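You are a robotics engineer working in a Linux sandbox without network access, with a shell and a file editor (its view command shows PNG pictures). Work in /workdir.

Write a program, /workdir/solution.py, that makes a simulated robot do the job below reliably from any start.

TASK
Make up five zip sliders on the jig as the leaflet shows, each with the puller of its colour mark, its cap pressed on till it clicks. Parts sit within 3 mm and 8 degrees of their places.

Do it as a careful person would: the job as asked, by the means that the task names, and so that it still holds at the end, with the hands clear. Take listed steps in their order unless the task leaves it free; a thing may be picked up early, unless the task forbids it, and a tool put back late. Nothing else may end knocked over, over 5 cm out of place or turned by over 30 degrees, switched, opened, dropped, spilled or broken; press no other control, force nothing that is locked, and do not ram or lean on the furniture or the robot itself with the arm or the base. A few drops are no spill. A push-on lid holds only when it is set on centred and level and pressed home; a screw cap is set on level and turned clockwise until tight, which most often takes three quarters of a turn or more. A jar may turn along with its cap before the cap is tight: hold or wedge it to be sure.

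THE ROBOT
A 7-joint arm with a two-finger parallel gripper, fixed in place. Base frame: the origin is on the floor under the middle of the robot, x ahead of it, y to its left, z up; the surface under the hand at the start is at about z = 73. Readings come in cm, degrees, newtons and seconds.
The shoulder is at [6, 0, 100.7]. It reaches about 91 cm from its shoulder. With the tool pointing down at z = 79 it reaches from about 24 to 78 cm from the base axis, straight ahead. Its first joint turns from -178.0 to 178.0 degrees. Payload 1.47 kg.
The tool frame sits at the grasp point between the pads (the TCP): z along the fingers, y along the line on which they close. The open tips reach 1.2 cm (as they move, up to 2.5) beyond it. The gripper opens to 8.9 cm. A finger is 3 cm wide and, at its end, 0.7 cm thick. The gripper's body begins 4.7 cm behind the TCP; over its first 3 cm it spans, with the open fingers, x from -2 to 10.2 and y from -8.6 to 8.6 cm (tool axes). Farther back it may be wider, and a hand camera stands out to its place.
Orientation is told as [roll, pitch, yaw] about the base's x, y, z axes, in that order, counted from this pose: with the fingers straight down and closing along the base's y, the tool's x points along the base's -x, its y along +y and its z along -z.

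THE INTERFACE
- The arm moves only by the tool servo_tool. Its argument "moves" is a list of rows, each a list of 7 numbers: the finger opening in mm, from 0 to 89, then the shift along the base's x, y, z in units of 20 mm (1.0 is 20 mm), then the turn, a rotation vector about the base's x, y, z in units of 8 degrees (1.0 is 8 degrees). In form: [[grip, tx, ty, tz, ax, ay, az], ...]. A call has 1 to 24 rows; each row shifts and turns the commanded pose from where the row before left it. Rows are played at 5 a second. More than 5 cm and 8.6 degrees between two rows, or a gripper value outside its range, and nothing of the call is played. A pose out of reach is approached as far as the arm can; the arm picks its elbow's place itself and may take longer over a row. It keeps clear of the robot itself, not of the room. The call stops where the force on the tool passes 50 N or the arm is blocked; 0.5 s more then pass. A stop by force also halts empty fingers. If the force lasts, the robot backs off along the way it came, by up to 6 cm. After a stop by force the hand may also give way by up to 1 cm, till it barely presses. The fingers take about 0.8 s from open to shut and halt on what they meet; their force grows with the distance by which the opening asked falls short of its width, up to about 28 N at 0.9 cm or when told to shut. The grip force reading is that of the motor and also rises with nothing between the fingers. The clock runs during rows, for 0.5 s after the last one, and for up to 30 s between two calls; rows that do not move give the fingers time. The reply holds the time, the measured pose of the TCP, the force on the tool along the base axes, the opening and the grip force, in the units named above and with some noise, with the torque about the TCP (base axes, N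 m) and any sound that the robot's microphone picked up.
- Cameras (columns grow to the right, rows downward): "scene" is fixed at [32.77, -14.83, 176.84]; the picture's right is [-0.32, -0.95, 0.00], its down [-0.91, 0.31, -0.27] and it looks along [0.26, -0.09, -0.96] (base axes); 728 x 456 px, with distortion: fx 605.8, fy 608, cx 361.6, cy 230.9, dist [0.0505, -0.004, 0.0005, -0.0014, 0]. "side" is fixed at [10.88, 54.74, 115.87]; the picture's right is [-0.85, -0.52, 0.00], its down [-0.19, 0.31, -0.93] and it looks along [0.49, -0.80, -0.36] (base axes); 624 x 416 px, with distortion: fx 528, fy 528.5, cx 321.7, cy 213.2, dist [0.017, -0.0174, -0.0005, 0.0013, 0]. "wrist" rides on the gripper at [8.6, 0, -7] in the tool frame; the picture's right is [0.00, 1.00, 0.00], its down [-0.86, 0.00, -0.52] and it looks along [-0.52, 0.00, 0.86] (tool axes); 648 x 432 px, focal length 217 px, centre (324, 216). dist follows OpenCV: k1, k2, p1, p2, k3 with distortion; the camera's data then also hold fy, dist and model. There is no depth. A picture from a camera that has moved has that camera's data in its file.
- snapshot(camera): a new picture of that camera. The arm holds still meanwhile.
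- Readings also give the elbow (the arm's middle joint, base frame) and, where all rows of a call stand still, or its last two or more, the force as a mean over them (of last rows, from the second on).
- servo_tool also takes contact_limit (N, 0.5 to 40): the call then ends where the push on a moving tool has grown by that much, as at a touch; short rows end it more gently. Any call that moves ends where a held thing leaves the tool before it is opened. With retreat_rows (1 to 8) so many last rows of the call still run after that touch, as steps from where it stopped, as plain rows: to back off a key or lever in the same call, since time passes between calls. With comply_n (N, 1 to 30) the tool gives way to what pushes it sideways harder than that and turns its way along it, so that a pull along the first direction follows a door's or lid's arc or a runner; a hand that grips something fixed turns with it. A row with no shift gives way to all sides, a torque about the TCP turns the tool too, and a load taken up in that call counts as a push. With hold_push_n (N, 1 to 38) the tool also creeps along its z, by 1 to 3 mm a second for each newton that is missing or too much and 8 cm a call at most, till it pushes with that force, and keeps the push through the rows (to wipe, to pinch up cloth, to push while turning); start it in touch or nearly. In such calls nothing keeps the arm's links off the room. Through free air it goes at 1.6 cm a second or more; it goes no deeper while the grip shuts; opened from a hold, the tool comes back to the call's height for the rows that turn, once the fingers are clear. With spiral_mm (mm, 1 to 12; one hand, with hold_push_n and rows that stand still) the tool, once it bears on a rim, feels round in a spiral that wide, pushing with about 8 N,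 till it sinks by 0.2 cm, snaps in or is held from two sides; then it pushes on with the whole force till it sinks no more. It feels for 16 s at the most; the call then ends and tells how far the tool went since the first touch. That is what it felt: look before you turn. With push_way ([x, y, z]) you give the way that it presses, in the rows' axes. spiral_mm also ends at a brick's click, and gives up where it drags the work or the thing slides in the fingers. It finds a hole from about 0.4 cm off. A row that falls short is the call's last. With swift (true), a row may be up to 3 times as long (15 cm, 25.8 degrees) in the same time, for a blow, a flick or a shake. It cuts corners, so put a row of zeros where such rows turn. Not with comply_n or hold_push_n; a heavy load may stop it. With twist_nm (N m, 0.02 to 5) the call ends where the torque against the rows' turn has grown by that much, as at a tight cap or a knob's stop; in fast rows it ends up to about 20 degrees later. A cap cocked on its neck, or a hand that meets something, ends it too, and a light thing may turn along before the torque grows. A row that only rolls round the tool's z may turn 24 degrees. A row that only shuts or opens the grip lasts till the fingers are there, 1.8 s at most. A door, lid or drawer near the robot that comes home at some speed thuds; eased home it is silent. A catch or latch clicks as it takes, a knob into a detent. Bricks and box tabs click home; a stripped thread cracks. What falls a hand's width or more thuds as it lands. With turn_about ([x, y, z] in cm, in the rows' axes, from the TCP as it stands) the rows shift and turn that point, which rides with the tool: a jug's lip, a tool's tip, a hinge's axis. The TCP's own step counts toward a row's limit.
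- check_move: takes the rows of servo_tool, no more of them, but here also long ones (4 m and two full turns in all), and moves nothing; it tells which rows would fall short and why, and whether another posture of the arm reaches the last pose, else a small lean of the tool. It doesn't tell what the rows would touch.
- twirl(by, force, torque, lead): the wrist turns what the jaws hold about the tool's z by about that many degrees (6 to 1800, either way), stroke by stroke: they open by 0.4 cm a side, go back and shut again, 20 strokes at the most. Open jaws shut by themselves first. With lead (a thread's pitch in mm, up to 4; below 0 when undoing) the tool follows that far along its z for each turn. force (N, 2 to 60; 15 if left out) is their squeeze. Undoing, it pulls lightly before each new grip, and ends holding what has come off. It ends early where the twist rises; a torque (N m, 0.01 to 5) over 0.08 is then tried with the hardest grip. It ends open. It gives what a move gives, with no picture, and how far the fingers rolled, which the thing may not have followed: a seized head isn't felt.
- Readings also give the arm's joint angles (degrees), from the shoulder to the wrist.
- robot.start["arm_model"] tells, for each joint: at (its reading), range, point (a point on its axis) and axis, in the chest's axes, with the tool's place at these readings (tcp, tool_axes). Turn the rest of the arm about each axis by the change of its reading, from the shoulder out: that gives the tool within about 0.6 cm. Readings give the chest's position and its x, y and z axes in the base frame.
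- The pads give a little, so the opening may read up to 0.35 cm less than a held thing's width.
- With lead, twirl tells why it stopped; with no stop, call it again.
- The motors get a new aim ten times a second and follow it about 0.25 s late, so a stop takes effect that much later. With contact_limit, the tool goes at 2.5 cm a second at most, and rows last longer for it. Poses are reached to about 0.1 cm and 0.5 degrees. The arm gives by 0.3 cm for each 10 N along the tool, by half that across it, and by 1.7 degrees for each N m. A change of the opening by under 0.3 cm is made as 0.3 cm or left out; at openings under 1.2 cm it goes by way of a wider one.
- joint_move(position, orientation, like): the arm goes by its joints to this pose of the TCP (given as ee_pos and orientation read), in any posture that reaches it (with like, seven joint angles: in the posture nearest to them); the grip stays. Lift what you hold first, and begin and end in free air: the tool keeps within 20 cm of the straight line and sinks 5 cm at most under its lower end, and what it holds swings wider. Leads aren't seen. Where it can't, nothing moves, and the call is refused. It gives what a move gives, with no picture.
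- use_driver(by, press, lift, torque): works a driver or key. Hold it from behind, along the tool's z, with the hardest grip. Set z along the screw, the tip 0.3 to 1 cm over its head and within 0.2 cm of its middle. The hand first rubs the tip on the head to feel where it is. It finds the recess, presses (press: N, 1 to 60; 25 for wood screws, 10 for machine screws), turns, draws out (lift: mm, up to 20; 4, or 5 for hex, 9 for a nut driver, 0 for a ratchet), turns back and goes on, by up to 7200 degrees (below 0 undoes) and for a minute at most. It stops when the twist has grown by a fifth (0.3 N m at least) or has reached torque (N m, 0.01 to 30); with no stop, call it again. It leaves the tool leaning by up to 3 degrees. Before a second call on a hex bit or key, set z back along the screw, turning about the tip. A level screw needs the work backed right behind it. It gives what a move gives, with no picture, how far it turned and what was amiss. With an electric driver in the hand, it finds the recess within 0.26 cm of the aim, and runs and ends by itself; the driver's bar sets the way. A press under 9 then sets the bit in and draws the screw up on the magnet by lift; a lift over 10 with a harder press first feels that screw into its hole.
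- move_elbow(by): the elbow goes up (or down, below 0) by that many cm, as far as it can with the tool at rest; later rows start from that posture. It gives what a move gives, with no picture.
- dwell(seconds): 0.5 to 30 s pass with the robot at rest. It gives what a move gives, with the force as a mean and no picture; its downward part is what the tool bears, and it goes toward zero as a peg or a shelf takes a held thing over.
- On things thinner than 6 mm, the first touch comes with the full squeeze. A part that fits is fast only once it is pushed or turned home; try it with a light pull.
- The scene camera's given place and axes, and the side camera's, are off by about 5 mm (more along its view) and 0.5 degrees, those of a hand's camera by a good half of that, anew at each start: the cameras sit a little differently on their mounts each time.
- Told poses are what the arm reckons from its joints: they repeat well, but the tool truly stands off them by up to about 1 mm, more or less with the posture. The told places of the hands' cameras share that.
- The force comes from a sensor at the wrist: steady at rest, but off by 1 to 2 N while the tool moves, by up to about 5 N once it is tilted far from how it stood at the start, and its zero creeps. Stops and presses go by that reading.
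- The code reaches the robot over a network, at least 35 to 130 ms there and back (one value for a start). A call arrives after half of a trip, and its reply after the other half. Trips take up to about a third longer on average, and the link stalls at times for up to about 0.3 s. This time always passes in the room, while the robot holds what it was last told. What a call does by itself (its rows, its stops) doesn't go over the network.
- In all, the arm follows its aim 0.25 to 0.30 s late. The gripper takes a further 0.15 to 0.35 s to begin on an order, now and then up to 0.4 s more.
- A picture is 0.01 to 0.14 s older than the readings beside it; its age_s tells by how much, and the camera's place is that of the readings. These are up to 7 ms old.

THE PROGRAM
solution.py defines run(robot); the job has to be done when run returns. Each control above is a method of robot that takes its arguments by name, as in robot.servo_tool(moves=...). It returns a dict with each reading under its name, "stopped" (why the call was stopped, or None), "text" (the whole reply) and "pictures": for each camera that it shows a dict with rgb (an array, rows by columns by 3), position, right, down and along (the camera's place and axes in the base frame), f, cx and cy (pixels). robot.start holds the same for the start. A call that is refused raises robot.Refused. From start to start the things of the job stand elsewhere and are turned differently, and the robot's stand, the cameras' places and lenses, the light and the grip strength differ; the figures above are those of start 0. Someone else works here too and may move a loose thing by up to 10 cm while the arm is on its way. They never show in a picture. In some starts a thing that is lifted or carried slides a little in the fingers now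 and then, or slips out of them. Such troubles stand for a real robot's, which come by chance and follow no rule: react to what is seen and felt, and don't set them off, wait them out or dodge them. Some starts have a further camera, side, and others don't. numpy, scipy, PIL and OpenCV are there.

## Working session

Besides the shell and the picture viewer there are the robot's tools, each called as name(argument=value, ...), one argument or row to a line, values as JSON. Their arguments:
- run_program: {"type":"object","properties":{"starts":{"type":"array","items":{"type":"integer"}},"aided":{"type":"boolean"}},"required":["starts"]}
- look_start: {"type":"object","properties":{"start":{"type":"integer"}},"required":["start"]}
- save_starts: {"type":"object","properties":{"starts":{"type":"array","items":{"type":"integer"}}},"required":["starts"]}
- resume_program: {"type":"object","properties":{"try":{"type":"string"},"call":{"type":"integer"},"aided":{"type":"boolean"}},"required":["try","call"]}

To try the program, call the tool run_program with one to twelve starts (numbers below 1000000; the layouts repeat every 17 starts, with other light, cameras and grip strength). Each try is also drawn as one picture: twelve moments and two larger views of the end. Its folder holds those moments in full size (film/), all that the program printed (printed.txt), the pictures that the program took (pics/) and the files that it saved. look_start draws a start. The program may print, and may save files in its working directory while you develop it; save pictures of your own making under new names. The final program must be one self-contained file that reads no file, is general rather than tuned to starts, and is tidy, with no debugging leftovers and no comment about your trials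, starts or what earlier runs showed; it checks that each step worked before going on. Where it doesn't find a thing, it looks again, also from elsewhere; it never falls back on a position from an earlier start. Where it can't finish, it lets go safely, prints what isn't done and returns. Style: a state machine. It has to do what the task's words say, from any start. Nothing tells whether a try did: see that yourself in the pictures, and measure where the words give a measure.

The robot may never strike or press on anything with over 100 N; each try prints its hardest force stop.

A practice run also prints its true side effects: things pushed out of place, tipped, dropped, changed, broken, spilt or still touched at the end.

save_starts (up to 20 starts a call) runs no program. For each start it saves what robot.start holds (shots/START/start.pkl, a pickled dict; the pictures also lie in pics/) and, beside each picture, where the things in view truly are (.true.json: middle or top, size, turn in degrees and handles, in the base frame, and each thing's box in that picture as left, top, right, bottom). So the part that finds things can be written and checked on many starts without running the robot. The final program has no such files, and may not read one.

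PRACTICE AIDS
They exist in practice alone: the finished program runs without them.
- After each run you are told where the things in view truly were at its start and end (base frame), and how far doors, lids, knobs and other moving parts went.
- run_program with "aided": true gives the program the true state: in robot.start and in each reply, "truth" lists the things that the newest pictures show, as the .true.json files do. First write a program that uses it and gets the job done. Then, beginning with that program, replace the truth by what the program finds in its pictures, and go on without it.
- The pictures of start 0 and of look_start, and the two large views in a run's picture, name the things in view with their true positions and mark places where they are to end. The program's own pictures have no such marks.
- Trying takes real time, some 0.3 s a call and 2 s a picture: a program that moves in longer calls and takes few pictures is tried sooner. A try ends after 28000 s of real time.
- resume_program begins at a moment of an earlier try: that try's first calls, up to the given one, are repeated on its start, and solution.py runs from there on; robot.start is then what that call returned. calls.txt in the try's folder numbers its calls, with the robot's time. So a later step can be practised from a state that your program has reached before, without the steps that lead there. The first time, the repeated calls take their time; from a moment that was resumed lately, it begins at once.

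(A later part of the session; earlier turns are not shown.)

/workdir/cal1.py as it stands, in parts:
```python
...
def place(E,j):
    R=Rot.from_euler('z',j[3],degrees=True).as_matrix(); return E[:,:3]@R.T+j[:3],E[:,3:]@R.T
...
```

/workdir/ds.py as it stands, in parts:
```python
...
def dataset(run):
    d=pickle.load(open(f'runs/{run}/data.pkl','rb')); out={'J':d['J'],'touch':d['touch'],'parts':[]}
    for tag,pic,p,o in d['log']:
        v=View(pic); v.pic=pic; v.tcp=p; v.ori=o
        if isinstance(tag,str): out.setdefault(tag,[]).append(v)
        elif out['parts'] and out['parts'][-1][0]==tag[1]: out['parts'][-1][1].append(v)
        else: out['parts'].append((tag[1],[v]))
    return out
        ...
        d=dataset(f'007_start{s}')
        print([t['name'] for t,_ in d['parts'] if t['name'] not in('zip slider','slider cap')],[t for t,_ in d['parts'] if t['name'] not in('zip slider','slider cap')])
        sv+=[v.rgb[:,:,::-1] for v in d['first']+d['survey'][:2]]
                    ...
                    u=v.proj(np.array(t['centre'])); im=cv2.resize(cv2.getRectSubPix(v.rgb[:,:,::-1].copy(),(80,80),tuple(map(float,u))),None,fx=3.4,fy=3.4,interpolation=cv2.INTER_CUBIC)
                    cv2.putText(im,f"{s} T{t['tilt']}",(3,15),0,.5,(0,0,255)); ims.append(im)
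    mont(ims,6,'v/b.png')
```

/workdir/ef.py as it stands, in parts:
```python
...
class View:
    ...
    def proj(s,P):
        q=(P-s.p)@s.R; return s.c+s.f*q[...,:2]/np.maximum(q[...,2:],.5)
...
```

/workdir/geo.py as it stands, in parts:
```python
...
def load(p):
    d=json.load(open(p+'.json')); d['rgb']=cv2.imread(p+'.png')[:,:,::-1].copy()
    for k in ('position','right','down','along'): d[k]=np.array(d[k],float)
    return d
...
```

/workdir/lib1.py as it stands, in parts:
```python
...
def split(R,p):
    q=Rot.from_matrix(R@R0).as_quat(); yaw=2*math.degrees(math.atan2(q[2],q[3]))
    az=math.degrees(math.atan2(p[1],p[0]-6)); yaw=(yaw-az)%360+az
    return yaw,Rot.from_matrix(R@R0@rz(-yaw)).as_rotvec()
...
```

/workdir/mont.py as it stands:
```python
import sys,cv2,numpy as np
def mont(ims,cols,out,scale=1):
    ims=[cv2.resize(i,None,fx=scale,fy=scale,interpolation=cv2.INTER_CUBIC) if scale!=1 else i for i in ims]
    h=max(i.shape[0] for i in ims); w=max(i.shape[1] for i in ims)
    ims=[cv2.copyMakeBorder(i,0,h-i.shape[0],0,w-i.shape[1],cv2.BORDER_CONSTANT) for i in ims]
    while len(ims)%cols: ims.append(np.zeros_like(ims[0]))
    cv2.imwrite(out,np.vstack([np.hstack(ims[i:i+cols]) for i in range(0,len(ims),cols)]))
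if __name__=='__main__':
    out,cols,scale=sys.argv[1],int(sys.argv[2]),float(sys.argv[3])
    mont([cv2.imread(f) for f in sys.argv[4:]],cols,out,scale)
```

View /workdir/v/a.png

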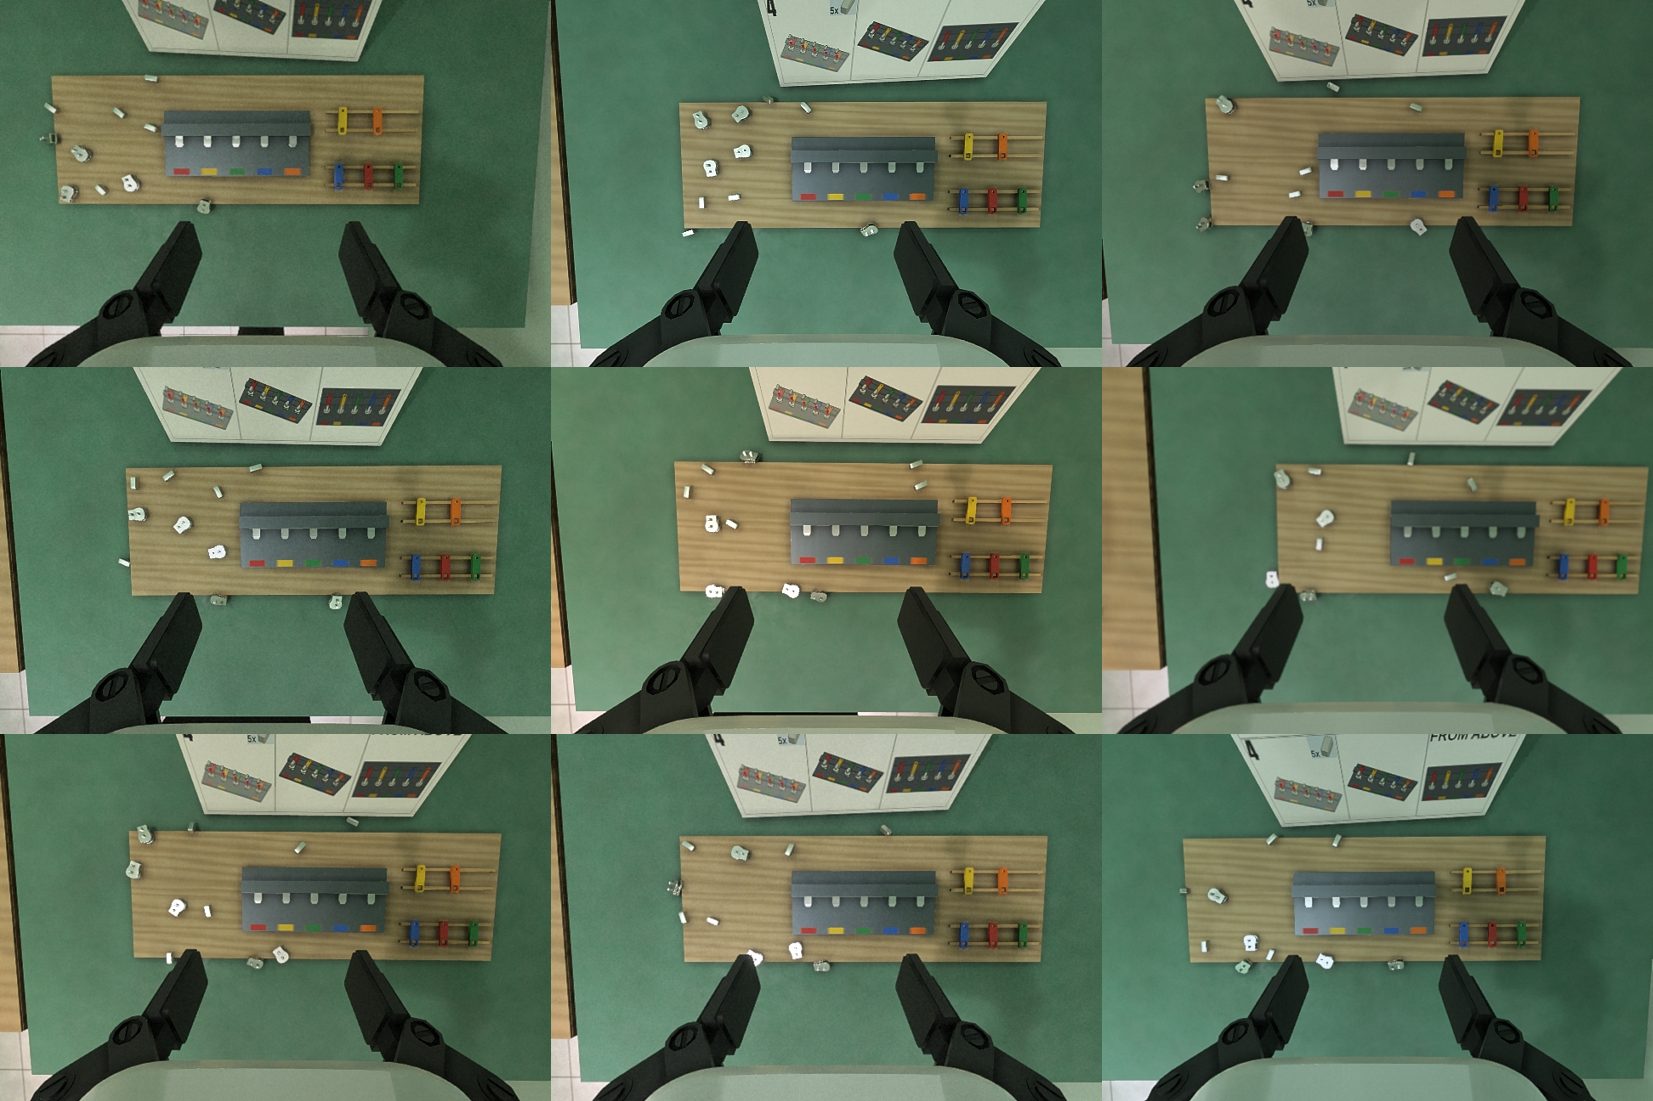

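```bash
cd /workdir && cat > t1.py <<'E'
from ds import *
from mont import mont
d=dataset('008_start9')
ims=[v.rgb[:,:,::-1] for v in d['survey']+d['cal']+d['pul']]
mont(ims,3,'v/a.png',.85)
ims=[]
for r in ('008_start9','007_start2','007_start3'):
    d=dataset(r)
    for t,V in d['parts']:
        if t['name'] not in('zip slider','slider cap'): continue
        for v in V:
            u=v.proj(np.array(t['centre'])); im=cv2.resize(cv2.getRectSubPix(v.rgb[:,:,::-1].copy(),(90,90),tuple(map(float,u))),None,fx=1.5,fy=1.5,interpolation=cv2.INTER_CUBIC)
            cv2.putText(im,f"T{t['tilt']}",(3,15),0,.5,(0,0,255)); ims.append(im)
mont(ims,12,'v/b.png')
E
python t1.py
```

```text
(no output)
```

View /workdir/v/a.png

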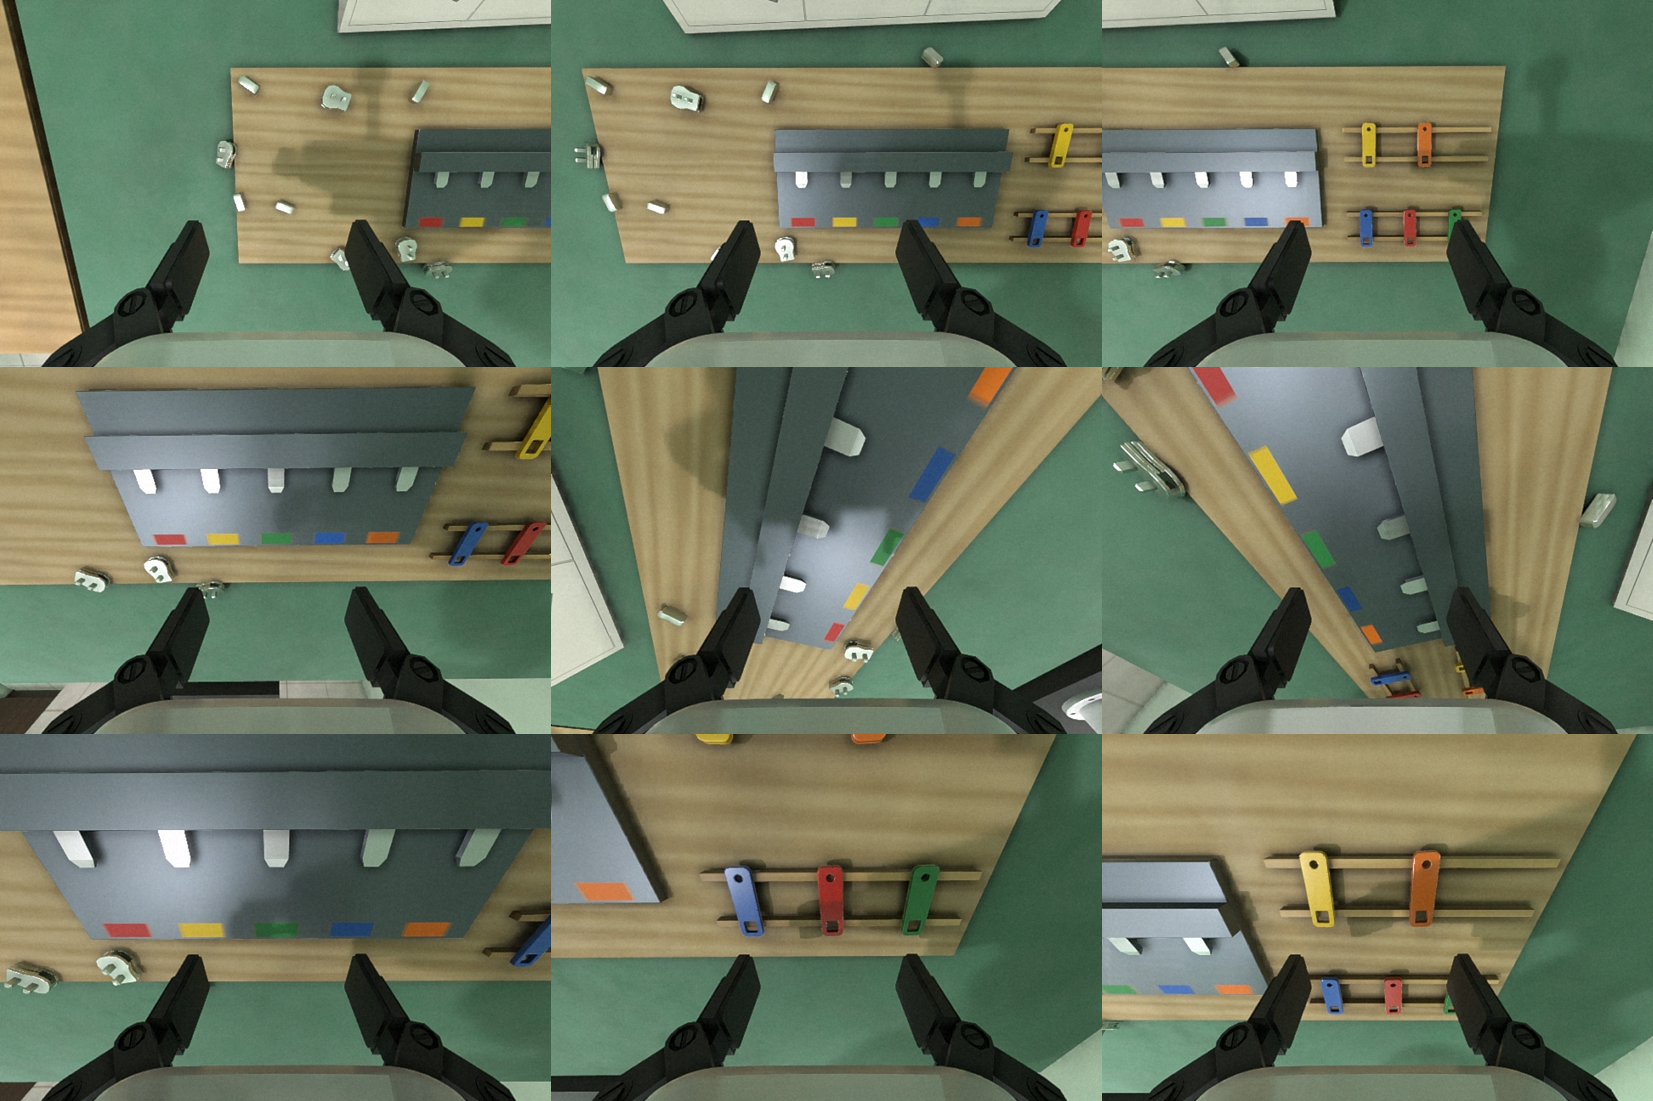

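View /workdir/v/b.png

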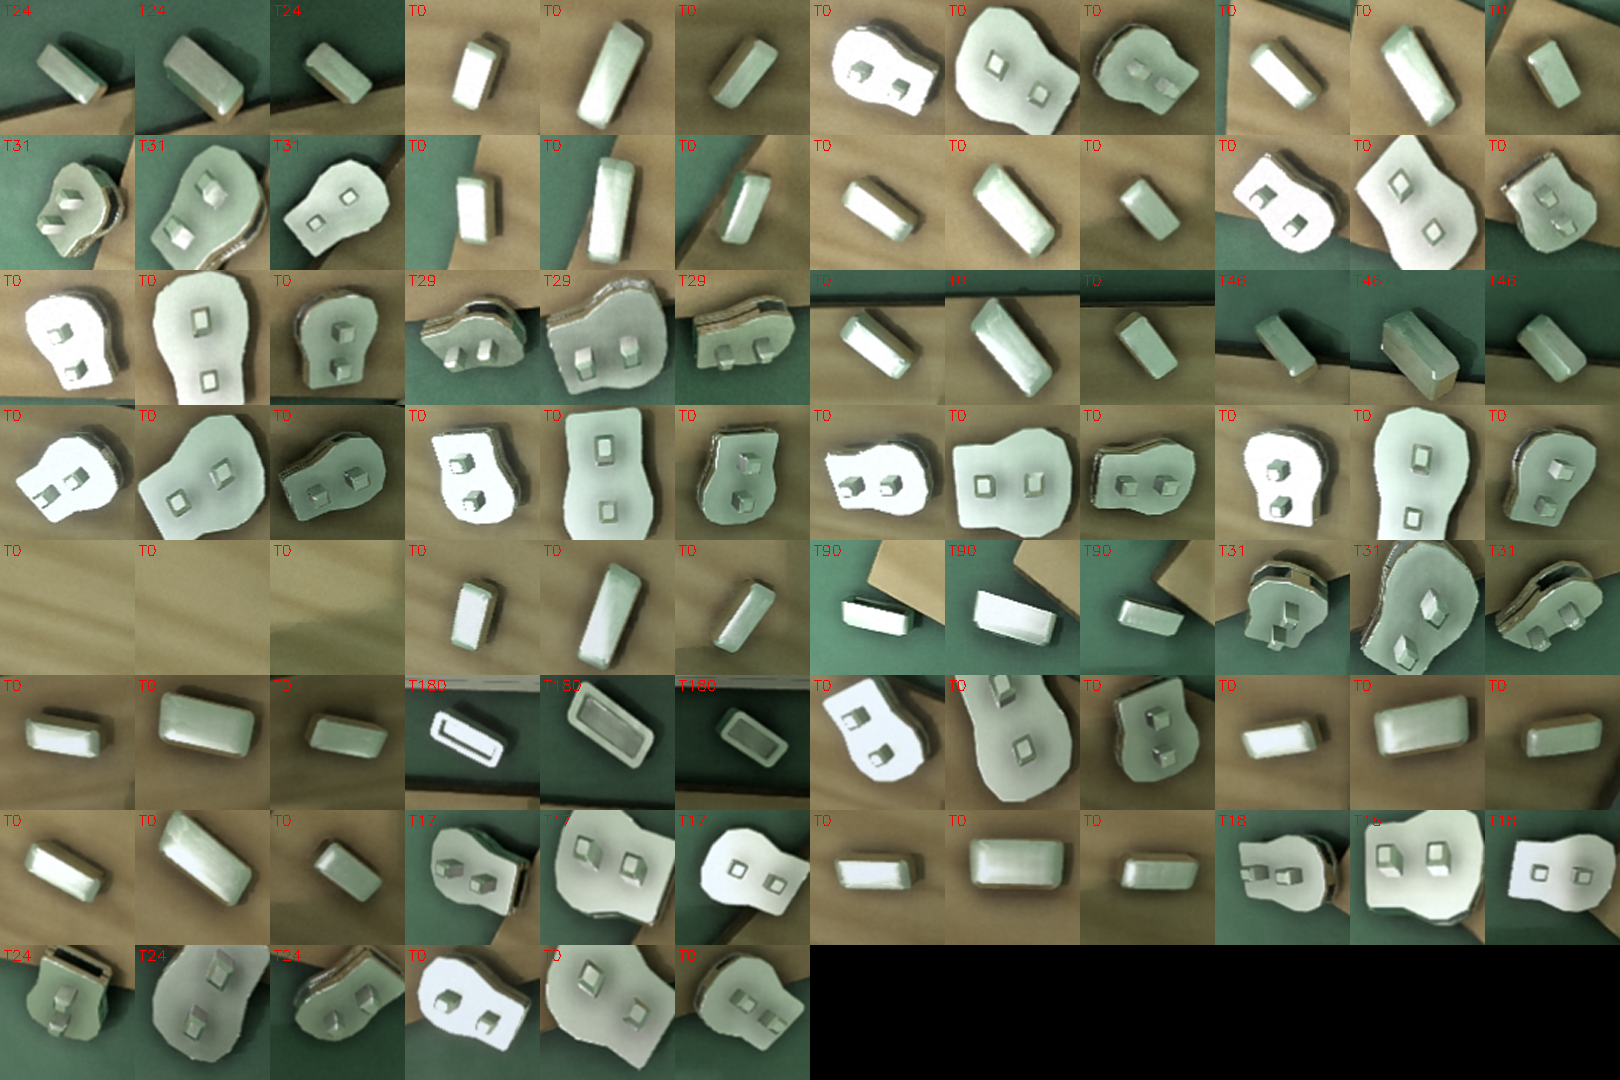

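```bash
cd /workdir && cat > t1.py <<'E'
from ds import *
from mont import mont
import glob
runs=sorted([r[5:] for r in glob.glob('runs/00[78]_start*')],key=lambda r:int(r.split('start')[1]))
ims=[]
for r in runs:
    d=dataset(r)
    for t,V in d['parts']:
        if t['name']!='slider cap' or not t['tilt']: continue
        row=[];row2=[]
        for v in V:
            u=v.proj(np.array(t['centre'])); c=cv2.getRectSubPix(v.rgb[:,:,::-1].copy(),(80,80),tuple(map(float,u)))
            im=cv2.resize(c,None,fx=3.3,fy=3.3,interpolation=cv2.INTER_CUBIC)
            f=np.log(np.minimum(im[...,0],im[...,2])+20.); f=np.uint8(np.clip((f-3.6)/2*255,0,255))
            im=np.uint8(255*(im/255.)**.7)
            cv2.putText(im,f"{r[9:]} T{t['tilt']}",(3,15),0,.5,(0,0,255)); row.append(im); row2.append(cv2.cvtColor(f,cv2.COLOR_GRAY2BGR))
        ims+=row+row2
print(len(ims)//6)
mont(ims[:42],6,'v/a.png',.8);mont(ims[42:],6,'v/b.png',.8)
E
python t1.py
```

```text
12
```

View /workdir/v/a.png

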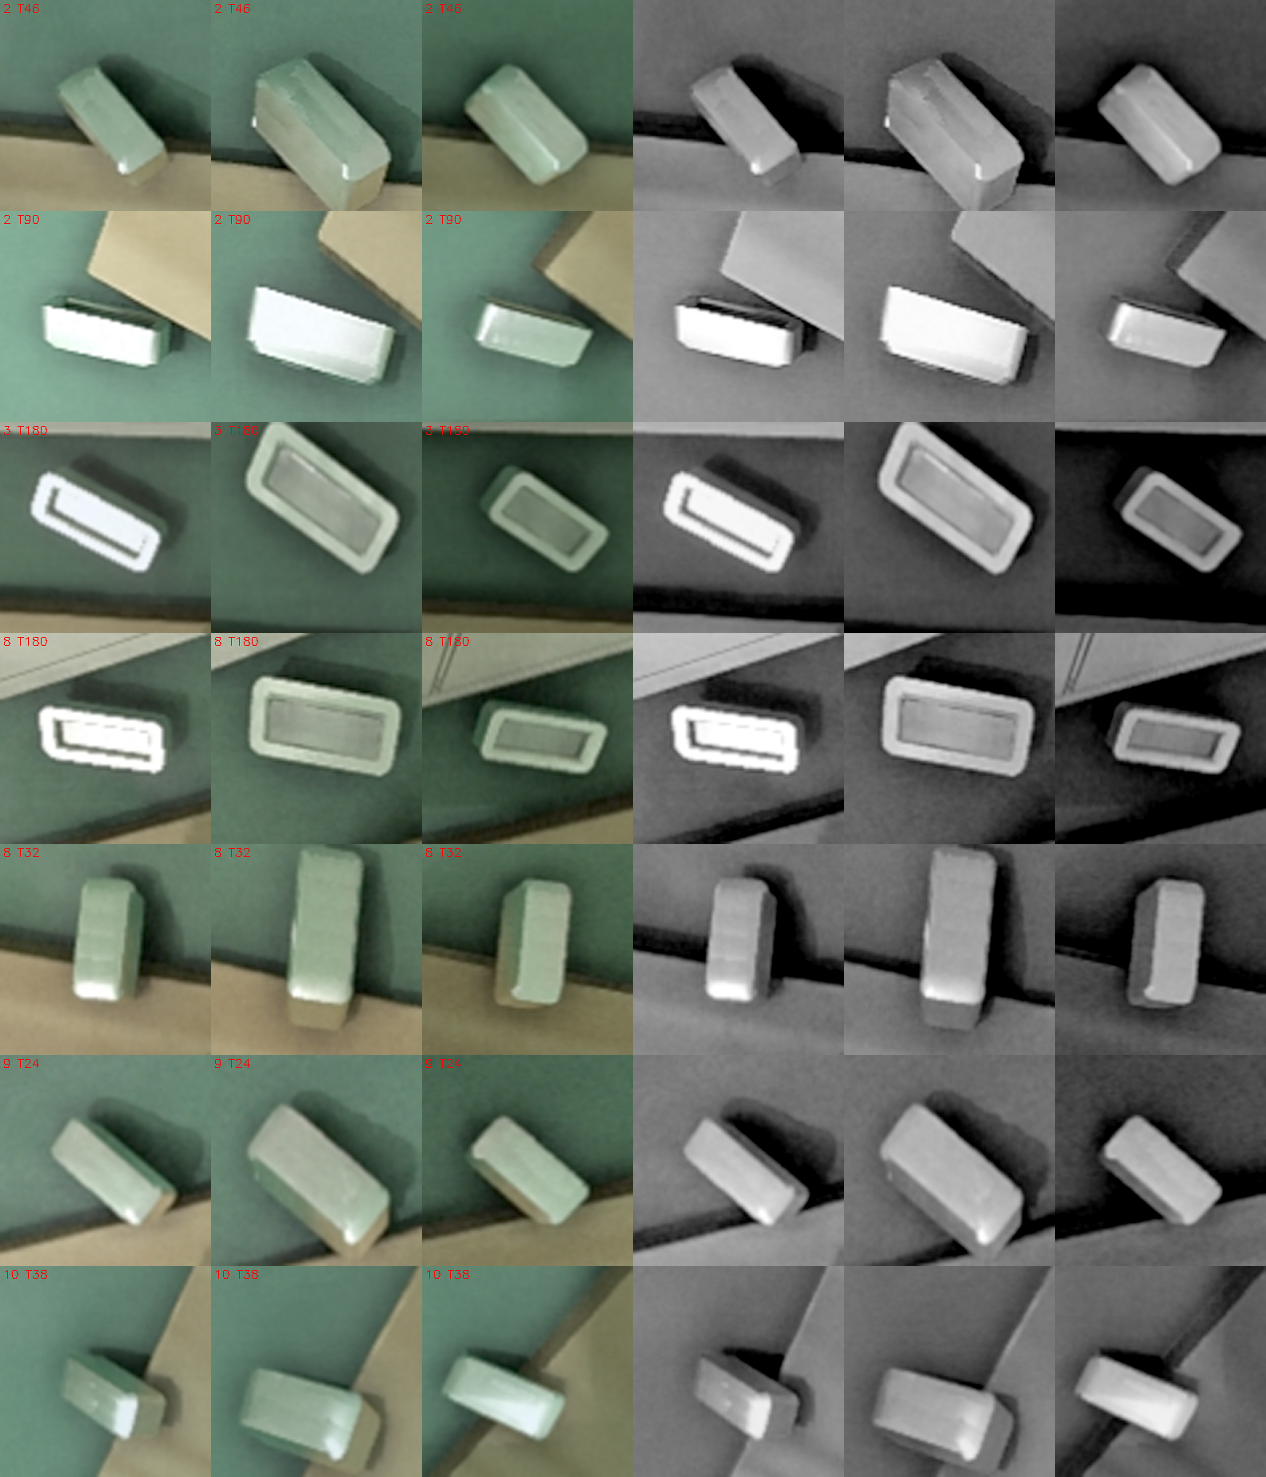

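```bash
mkdir -p /workdir/src && cd /workdir && cat > src/a_head.py <<'E'
"""Make up five zip sliders on the jig, in the leaflet's order: sliders, pullers, caps.

Everything is found with the wrist camera, which is first calibrated on the jig. Lengths are
in cm and angles in degrees; a pose is a 4 x 4 matrix in the base frame.
"""
import itertools
import math
from dataclasses import dataclass, field

import cv2
import numpy as np
from scipy.spatial.transform import Rotation

# The bench. The jig's frame lies in the middle of its plate's top, with x toward the bar.
TABLE_Z = 73.0
BOARD_HALF, BOARD_HEIGHT = (13.0, 37.5), 0.9
PLATE_HALF, PLATE_HEIGHT = (6.5, 14.5), 0.8
BAR_FRONT, BAR_REAR, BAR_HEIGHT = 1.35, 3.7, 1.0
TONGUE_TIP, TONGUE_HALF, TONGUE_HEIGHT = -0.74, 0.7, 0.67
MARK_X, MARK_HALF = (-6.30, -5.02), 1.574
STATION_Y = [5.627 * k for k in (2, 1, 0, -1, -2)]
RAIL_HEIGHT = 0.7

# The parts. Each has its frame in the middle of its underside, with x toward the bar.
SLIDER_HALF, SLIDER_DECK = 1.6, 1.0
LUG_X, LUG_TOP = (0.70, -0.62), 1.8
PULLER_HALF, PULLER_THICK, WINDOW_X, HOLE_X = (2.65, 0.8), 0.4, -1.73, 2.0
CAP_HALF, CAP_HEIGHT = (1.2, 0.48), 0.9

# The hand, in the tool's frame.
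TIP = 2.48
PAD_HALF = 1.5
CAMERA = np.array([8.6, 0.0, -7.0])
WIDE_OPEN = 8.9
SHOULDER = np.array([6.0, 0.0, 100.7])

UP = np.array([0.0, 0.0, 1.0])


# ---------------------------------------------------------------- geometry

def turn(axis, degrees):
    return Rotation.from_euler(axis, degrees, degrees=True).as_matrix()


def spin(vector):
    """The rotation about a vector by its length in degrees."""
    return Rotation.from_rotvec(vector, degrees=True).as_matrix()


def pose(place=(0.0, 0.0, 0.0), rotation=None):
    result = np.eye(4)
    result[:3, 3] = place
    if rotation is not None:
        result[:3, :3] = rotation
    return result


def inverse(frame):
    return pose(-frame[:3, 3] @ frame[:3, :3], frame[:3, :3].T)


def carry(frame, points):
    """Points given in a frame, in the axes that the frame itself is given in."""
    return np.asarray(points, float) @ frame[:3, :3].T + frame[:3, 3]


def unit(vectors):
    vectors = np.asarray(vectors, float)
    return vectors / (np.linalg.norm(vectors, axis=-1, keepdims=True) + 1e-12)


def angle(a, b):
    return math.degrees(math.acos(np.clip(unit(a) @ unit(b), -1.0, 1.0)))


def align(a, b):
    """The least rotation that brings direction a onto direction b."""
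    return spin(unit(np.cross(a, b)) * angle(a, b))


def heading(vector):
    return math.degrees(math.atan2(vector[1], vector[0]))


def wrap(degrees):
    return (degrees + 180.0) % 360.0 - 180.0


def bearing(place):
    """The direction in which the arm points to reach a place."""
    return heading(np.asarray(place[:2]) - SHOULDER[:2])


def apart(a, b):
    return math.hypot(a[0] - b[0], a[1] - b[1])


def lattice(*axes):
    return np.stack(np.meshgrid(*axes, indexing='ij'), -1).reshape(-1, len(axes)).astype(float)


def hand_down(facing, pitch=0.0):
    """The tool pointing down with its camera toward a heading; pitch raises the camera."""
    return turn('z', facing) @ turn('y', -pitch) @ np.diag([1.0, -1.0, -1.0])


E
cat > src/b_shapes.py <<'E'
# ---------------------------------------------------------------- shapes

def rounded(half_x, half_y, radius, z, x=0.0, y=0.0):
    """A rectangle with rounded corners, anticlockwise."""
    ring = []
    for k, (sx, sy) in enumerate(((1, 1), (-1, 1), (-1, -1), (1, -1))):
        for a in np.radians(90 * k + np.array([0, 45, 90] if radius else [0])):
            ring.append((x + sx * (half_x - radius) + radius * math.cos(a),
                         y + sy * (half_y - radius) + radius * math.sin(a), z))
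    return np.array(ring)


def mirrored(half, z, y=0.0):
    """A closed outline from its left half, given front to rear."""
    return np.array([(a, y + b, z) for a, b in half] + [(a, y - b, z) for a, b in half[::-1]])


class Shape:
    """Points along a thing's edges, with the normals of the faces to their left and right.

    A shiny edge shows where just one of its faces mirrors the ceiling. A plain edge shows as
    any change of colour while its left face is in view.
    """

    def __init__(self, spacing):
        self.spacing = spacing
        self.table = np.zeros((0, 15))

    points = property(lambda self: self.table[:, 0:3])
    along = property(lambda self: self.table[:, 3:6])
    left = property(lambda self: self.table[:, 6:9])
    right = property(lambda self: self.table[:, 9:12])
    length = property(lambda self: self.table[:, 12])
    shiny = property(lambda self: self.table[:, 13])
    plain = property(lambda self: self.table[:, 14])

    def edge(self, a, b, left=UP, right=None, shiny=0.0, plain=0.0, trim=0.0):
        a, b = np.asarray(a, float), np.asarray(b, float)
        way, length = unit(b - a), np.linalg.norm(b - a) - 2 * trim
        count = max(1, round(length / self.spacing))
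        right = -np.asarray(left) if right is None else right
        rows = [[*(a + way * (trim + length * (k + 0.5) / count)), *way, *left, *right,
                 length / count, shiny, plain] for k in range(count)]
        self.table = np.vstack([self.table, rows])

    def outline(self, ring, face=UP, walled=False, **kind):
        for a, b in zip(ring, np.roll(ring, -1, 0)):
            self.edge(a, b, face, unit(np.cross(b - a, face)) if walled else None, **kind)

    def solid(self, rings, **kind):
        """A body through rings with equal numbers of corners, from the bottom up."""
        walls = [unit(np.cross(np.roll(low, -1, 0) - low, high - low))
                 for low, high in zip(rings, rings[1:])]
        faces = [np.tile(-UP, (len(rings[0]), 1)), *walls, np.tile(UP, (len(rings[0]), 1))]
        for level, ring in enumerate(rings):
            for k, (a, b) in enumerate(zip(ring, np.roll(ring, -1, 0))):
                self.edge(a, b, faces[level + 1][k], faces[level][k], **kind)
                if level:
                    self.edge(rings[level - 1][k], a, faces[level][k - 1], faces[level][k], **kind)


def jig_shape():
    shape = Shape(0.45)
    tongue = [(1.1, TONGUE_HALF, TONGUE_HEIGHT), (-0.23, TONGUE_HALF, TONGUE_HEIGHT),
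              (TONGUE_TIP, 0.43, 0.55)]
    for y in STATION_Y:
        shape.outline(rounded((MARK_X[1] - MARK_X[0]) / 2, MARK_HALF, 0, 0, np.mean(MARK_X), y),
                      plain=1.0, trim=0.2)
        rim = np.array(tongue + [(a, -b, c) for a, b, c in tongue[::-1]]) + (0, y, 0)
        for a, b in zip(rim, rim[1:]):
            shape.edge(a, b, plain=1.0, trim=0.08)
    shape.outline(rounded(*PLATE_HALF, 0, 0), walled=True, plain=0.3, trim=0.5)
    return shape


def board_shape():
    shape = Shape(1.5)
    shape.outline(rounded(*BOARD_HALF, 0, 0), walled=True, plain=1.0, trim=0.5)
    return shape


def slider_shape():
    shape = Shape(0.25)
    half = [(SLIDER_HALF, 0.95), (0.45, 0.95), (-0.35, 1.24), (-0.75, 1.24), (-1.35, 0.97),
            (-SLIDER_HALF, 0.3)]
    shape.solid([mirrored(half, 0.0), mirrored(half, SLIDER_DECK)], shiny=1.0)
    for x in LUG_X:
        shape.outline(rounded(0.17, 0.16, 0, LUG_TOP, x), plain=0.5)
    return shape


def puller_shape():
    shape = Shape(0.25)
    shape.outline(rounded(*PULLER_HALF, 0.4, PULLER_THICK), walled=True, plain=1.0)
    shape.outline(rounded(0.5, 0.45, 0, PULLER_THICK, WINDOW_X)[::-1], walled=True, plain=1.5)
    shape.outline(rounded(0.28, 0.28, 0.27, PULLER_THICK, HOLE_X)[::-1], walled=True, plain=1.0)
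    return shape


def cap_shape():
    shape = Shape(0.4)
    x, y = CAP_HALF
    shape.solid([rounded(x, y, 0.2, 0.0), rounded(x, y, 0.2, 0.66),
                 rounded(x - 0.07, y - 0.06, 0.17, 0.82),
                 rounded(x - 0.25, y - 0.2, 0.1, CAP_HEIGHT)], shiny=1.0)
    shape.outline(rounded(0.93, 0.28, 0, 0.0), face=-UP, plain=1.0)
    return shape


JIG, BOARD = jig_shape(), board_shape()
SHAPES = {'slider': slider_shape(), 'puller': puller_shape(), 'cap': cap_shape()}


E
cat > t2.py <<'E'
from ds import *
from mont import mont
import glob,os
F=sorted(glob.glob('runs/005_start0/pics/*wrist.png')); print(len(F),[os.path.basename(f)[:3] for f in F])
ims=[]
for f in F[1:13]:
    im=cv2.imread(f)[130:432,174:474]; cv2.putText(im,os.path.basename(f)[:3],(3,15),0,.5,(0,0,255)); ims.append(im)
mont(ims,4,'v/a.png',1.35)
import json
print(json.load(open('start0/pics/000_wrist.json')))
import pickle
s=pickle.load(open('shots/0/start.pkl','rb')); print(s['arm_model']); print(s.keys())
E
python t2.py
```

```text
19 ['000', '005', '010', '012', '016', '019', '036', '042', '047', '050', '054', '056', '060', '063', '067', '070', '086', '089', '093']
{'position': [19.79, -23.6, 107.22], 'right': [0.0002, 1.0, -0.0001], 'down': [0.8563, -0.0001, 0.5166], 'along': [0.5166, -0.0001, -0.8563], 'f': 216.7, 'cx': 324.0, 'cy': 216.0, 'age_s': 0.103}
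{'at': [-46.47, -29.64, -0.01, 138.67, -0.04, 71.01, 133.46], 'range': [[-175.0, 175.0], [-116.0, 118.0], [-175.0, 175.0], [-3.0, 181.0], [-175.0, 175.0], [-95.0, 178.0], [-175.0, 175.0]], 'point': [[6.0, 0.0, 0.0], [6.0, 0.0, 0.0], [-3.98, 10.51, 25.47], [-0.84, 7.2, 28.06], [23.2, -18.11, 24.22], [23.2, -18.11, 24.22], [28.43, -23.62, 14.52]], 'axis': [[0.0, 0.0, 1.0], [0.725, 0.6887, 0.0], [-0.3406, 0.3586, 0.8692], [0.7251, 0.6886, 0.0001], [0.651, -0.6855, -0.3261], [0.725, 0.6888, -0.0006], [-0.0009, 0.0, -1.0]], 'slides': [False, False, False, False, False, False, False], 'tcp': [28.41, -23.62, -0.46], 'tool_axes': [[-1.0, -0.0012, 0.0009], [-0.0012, 1.0, 0.0], [-0.0009, 0.0, -1.0]]}
dict_keys(['stopped', 'text', 't', 'ee_pos', 'orientation', 'contact_force', 'moment', 'opening', 'grip_force', 'joint angles', 'elbow', 'chest position', 'chest axes', 'pictures', 'arm_model'])
```

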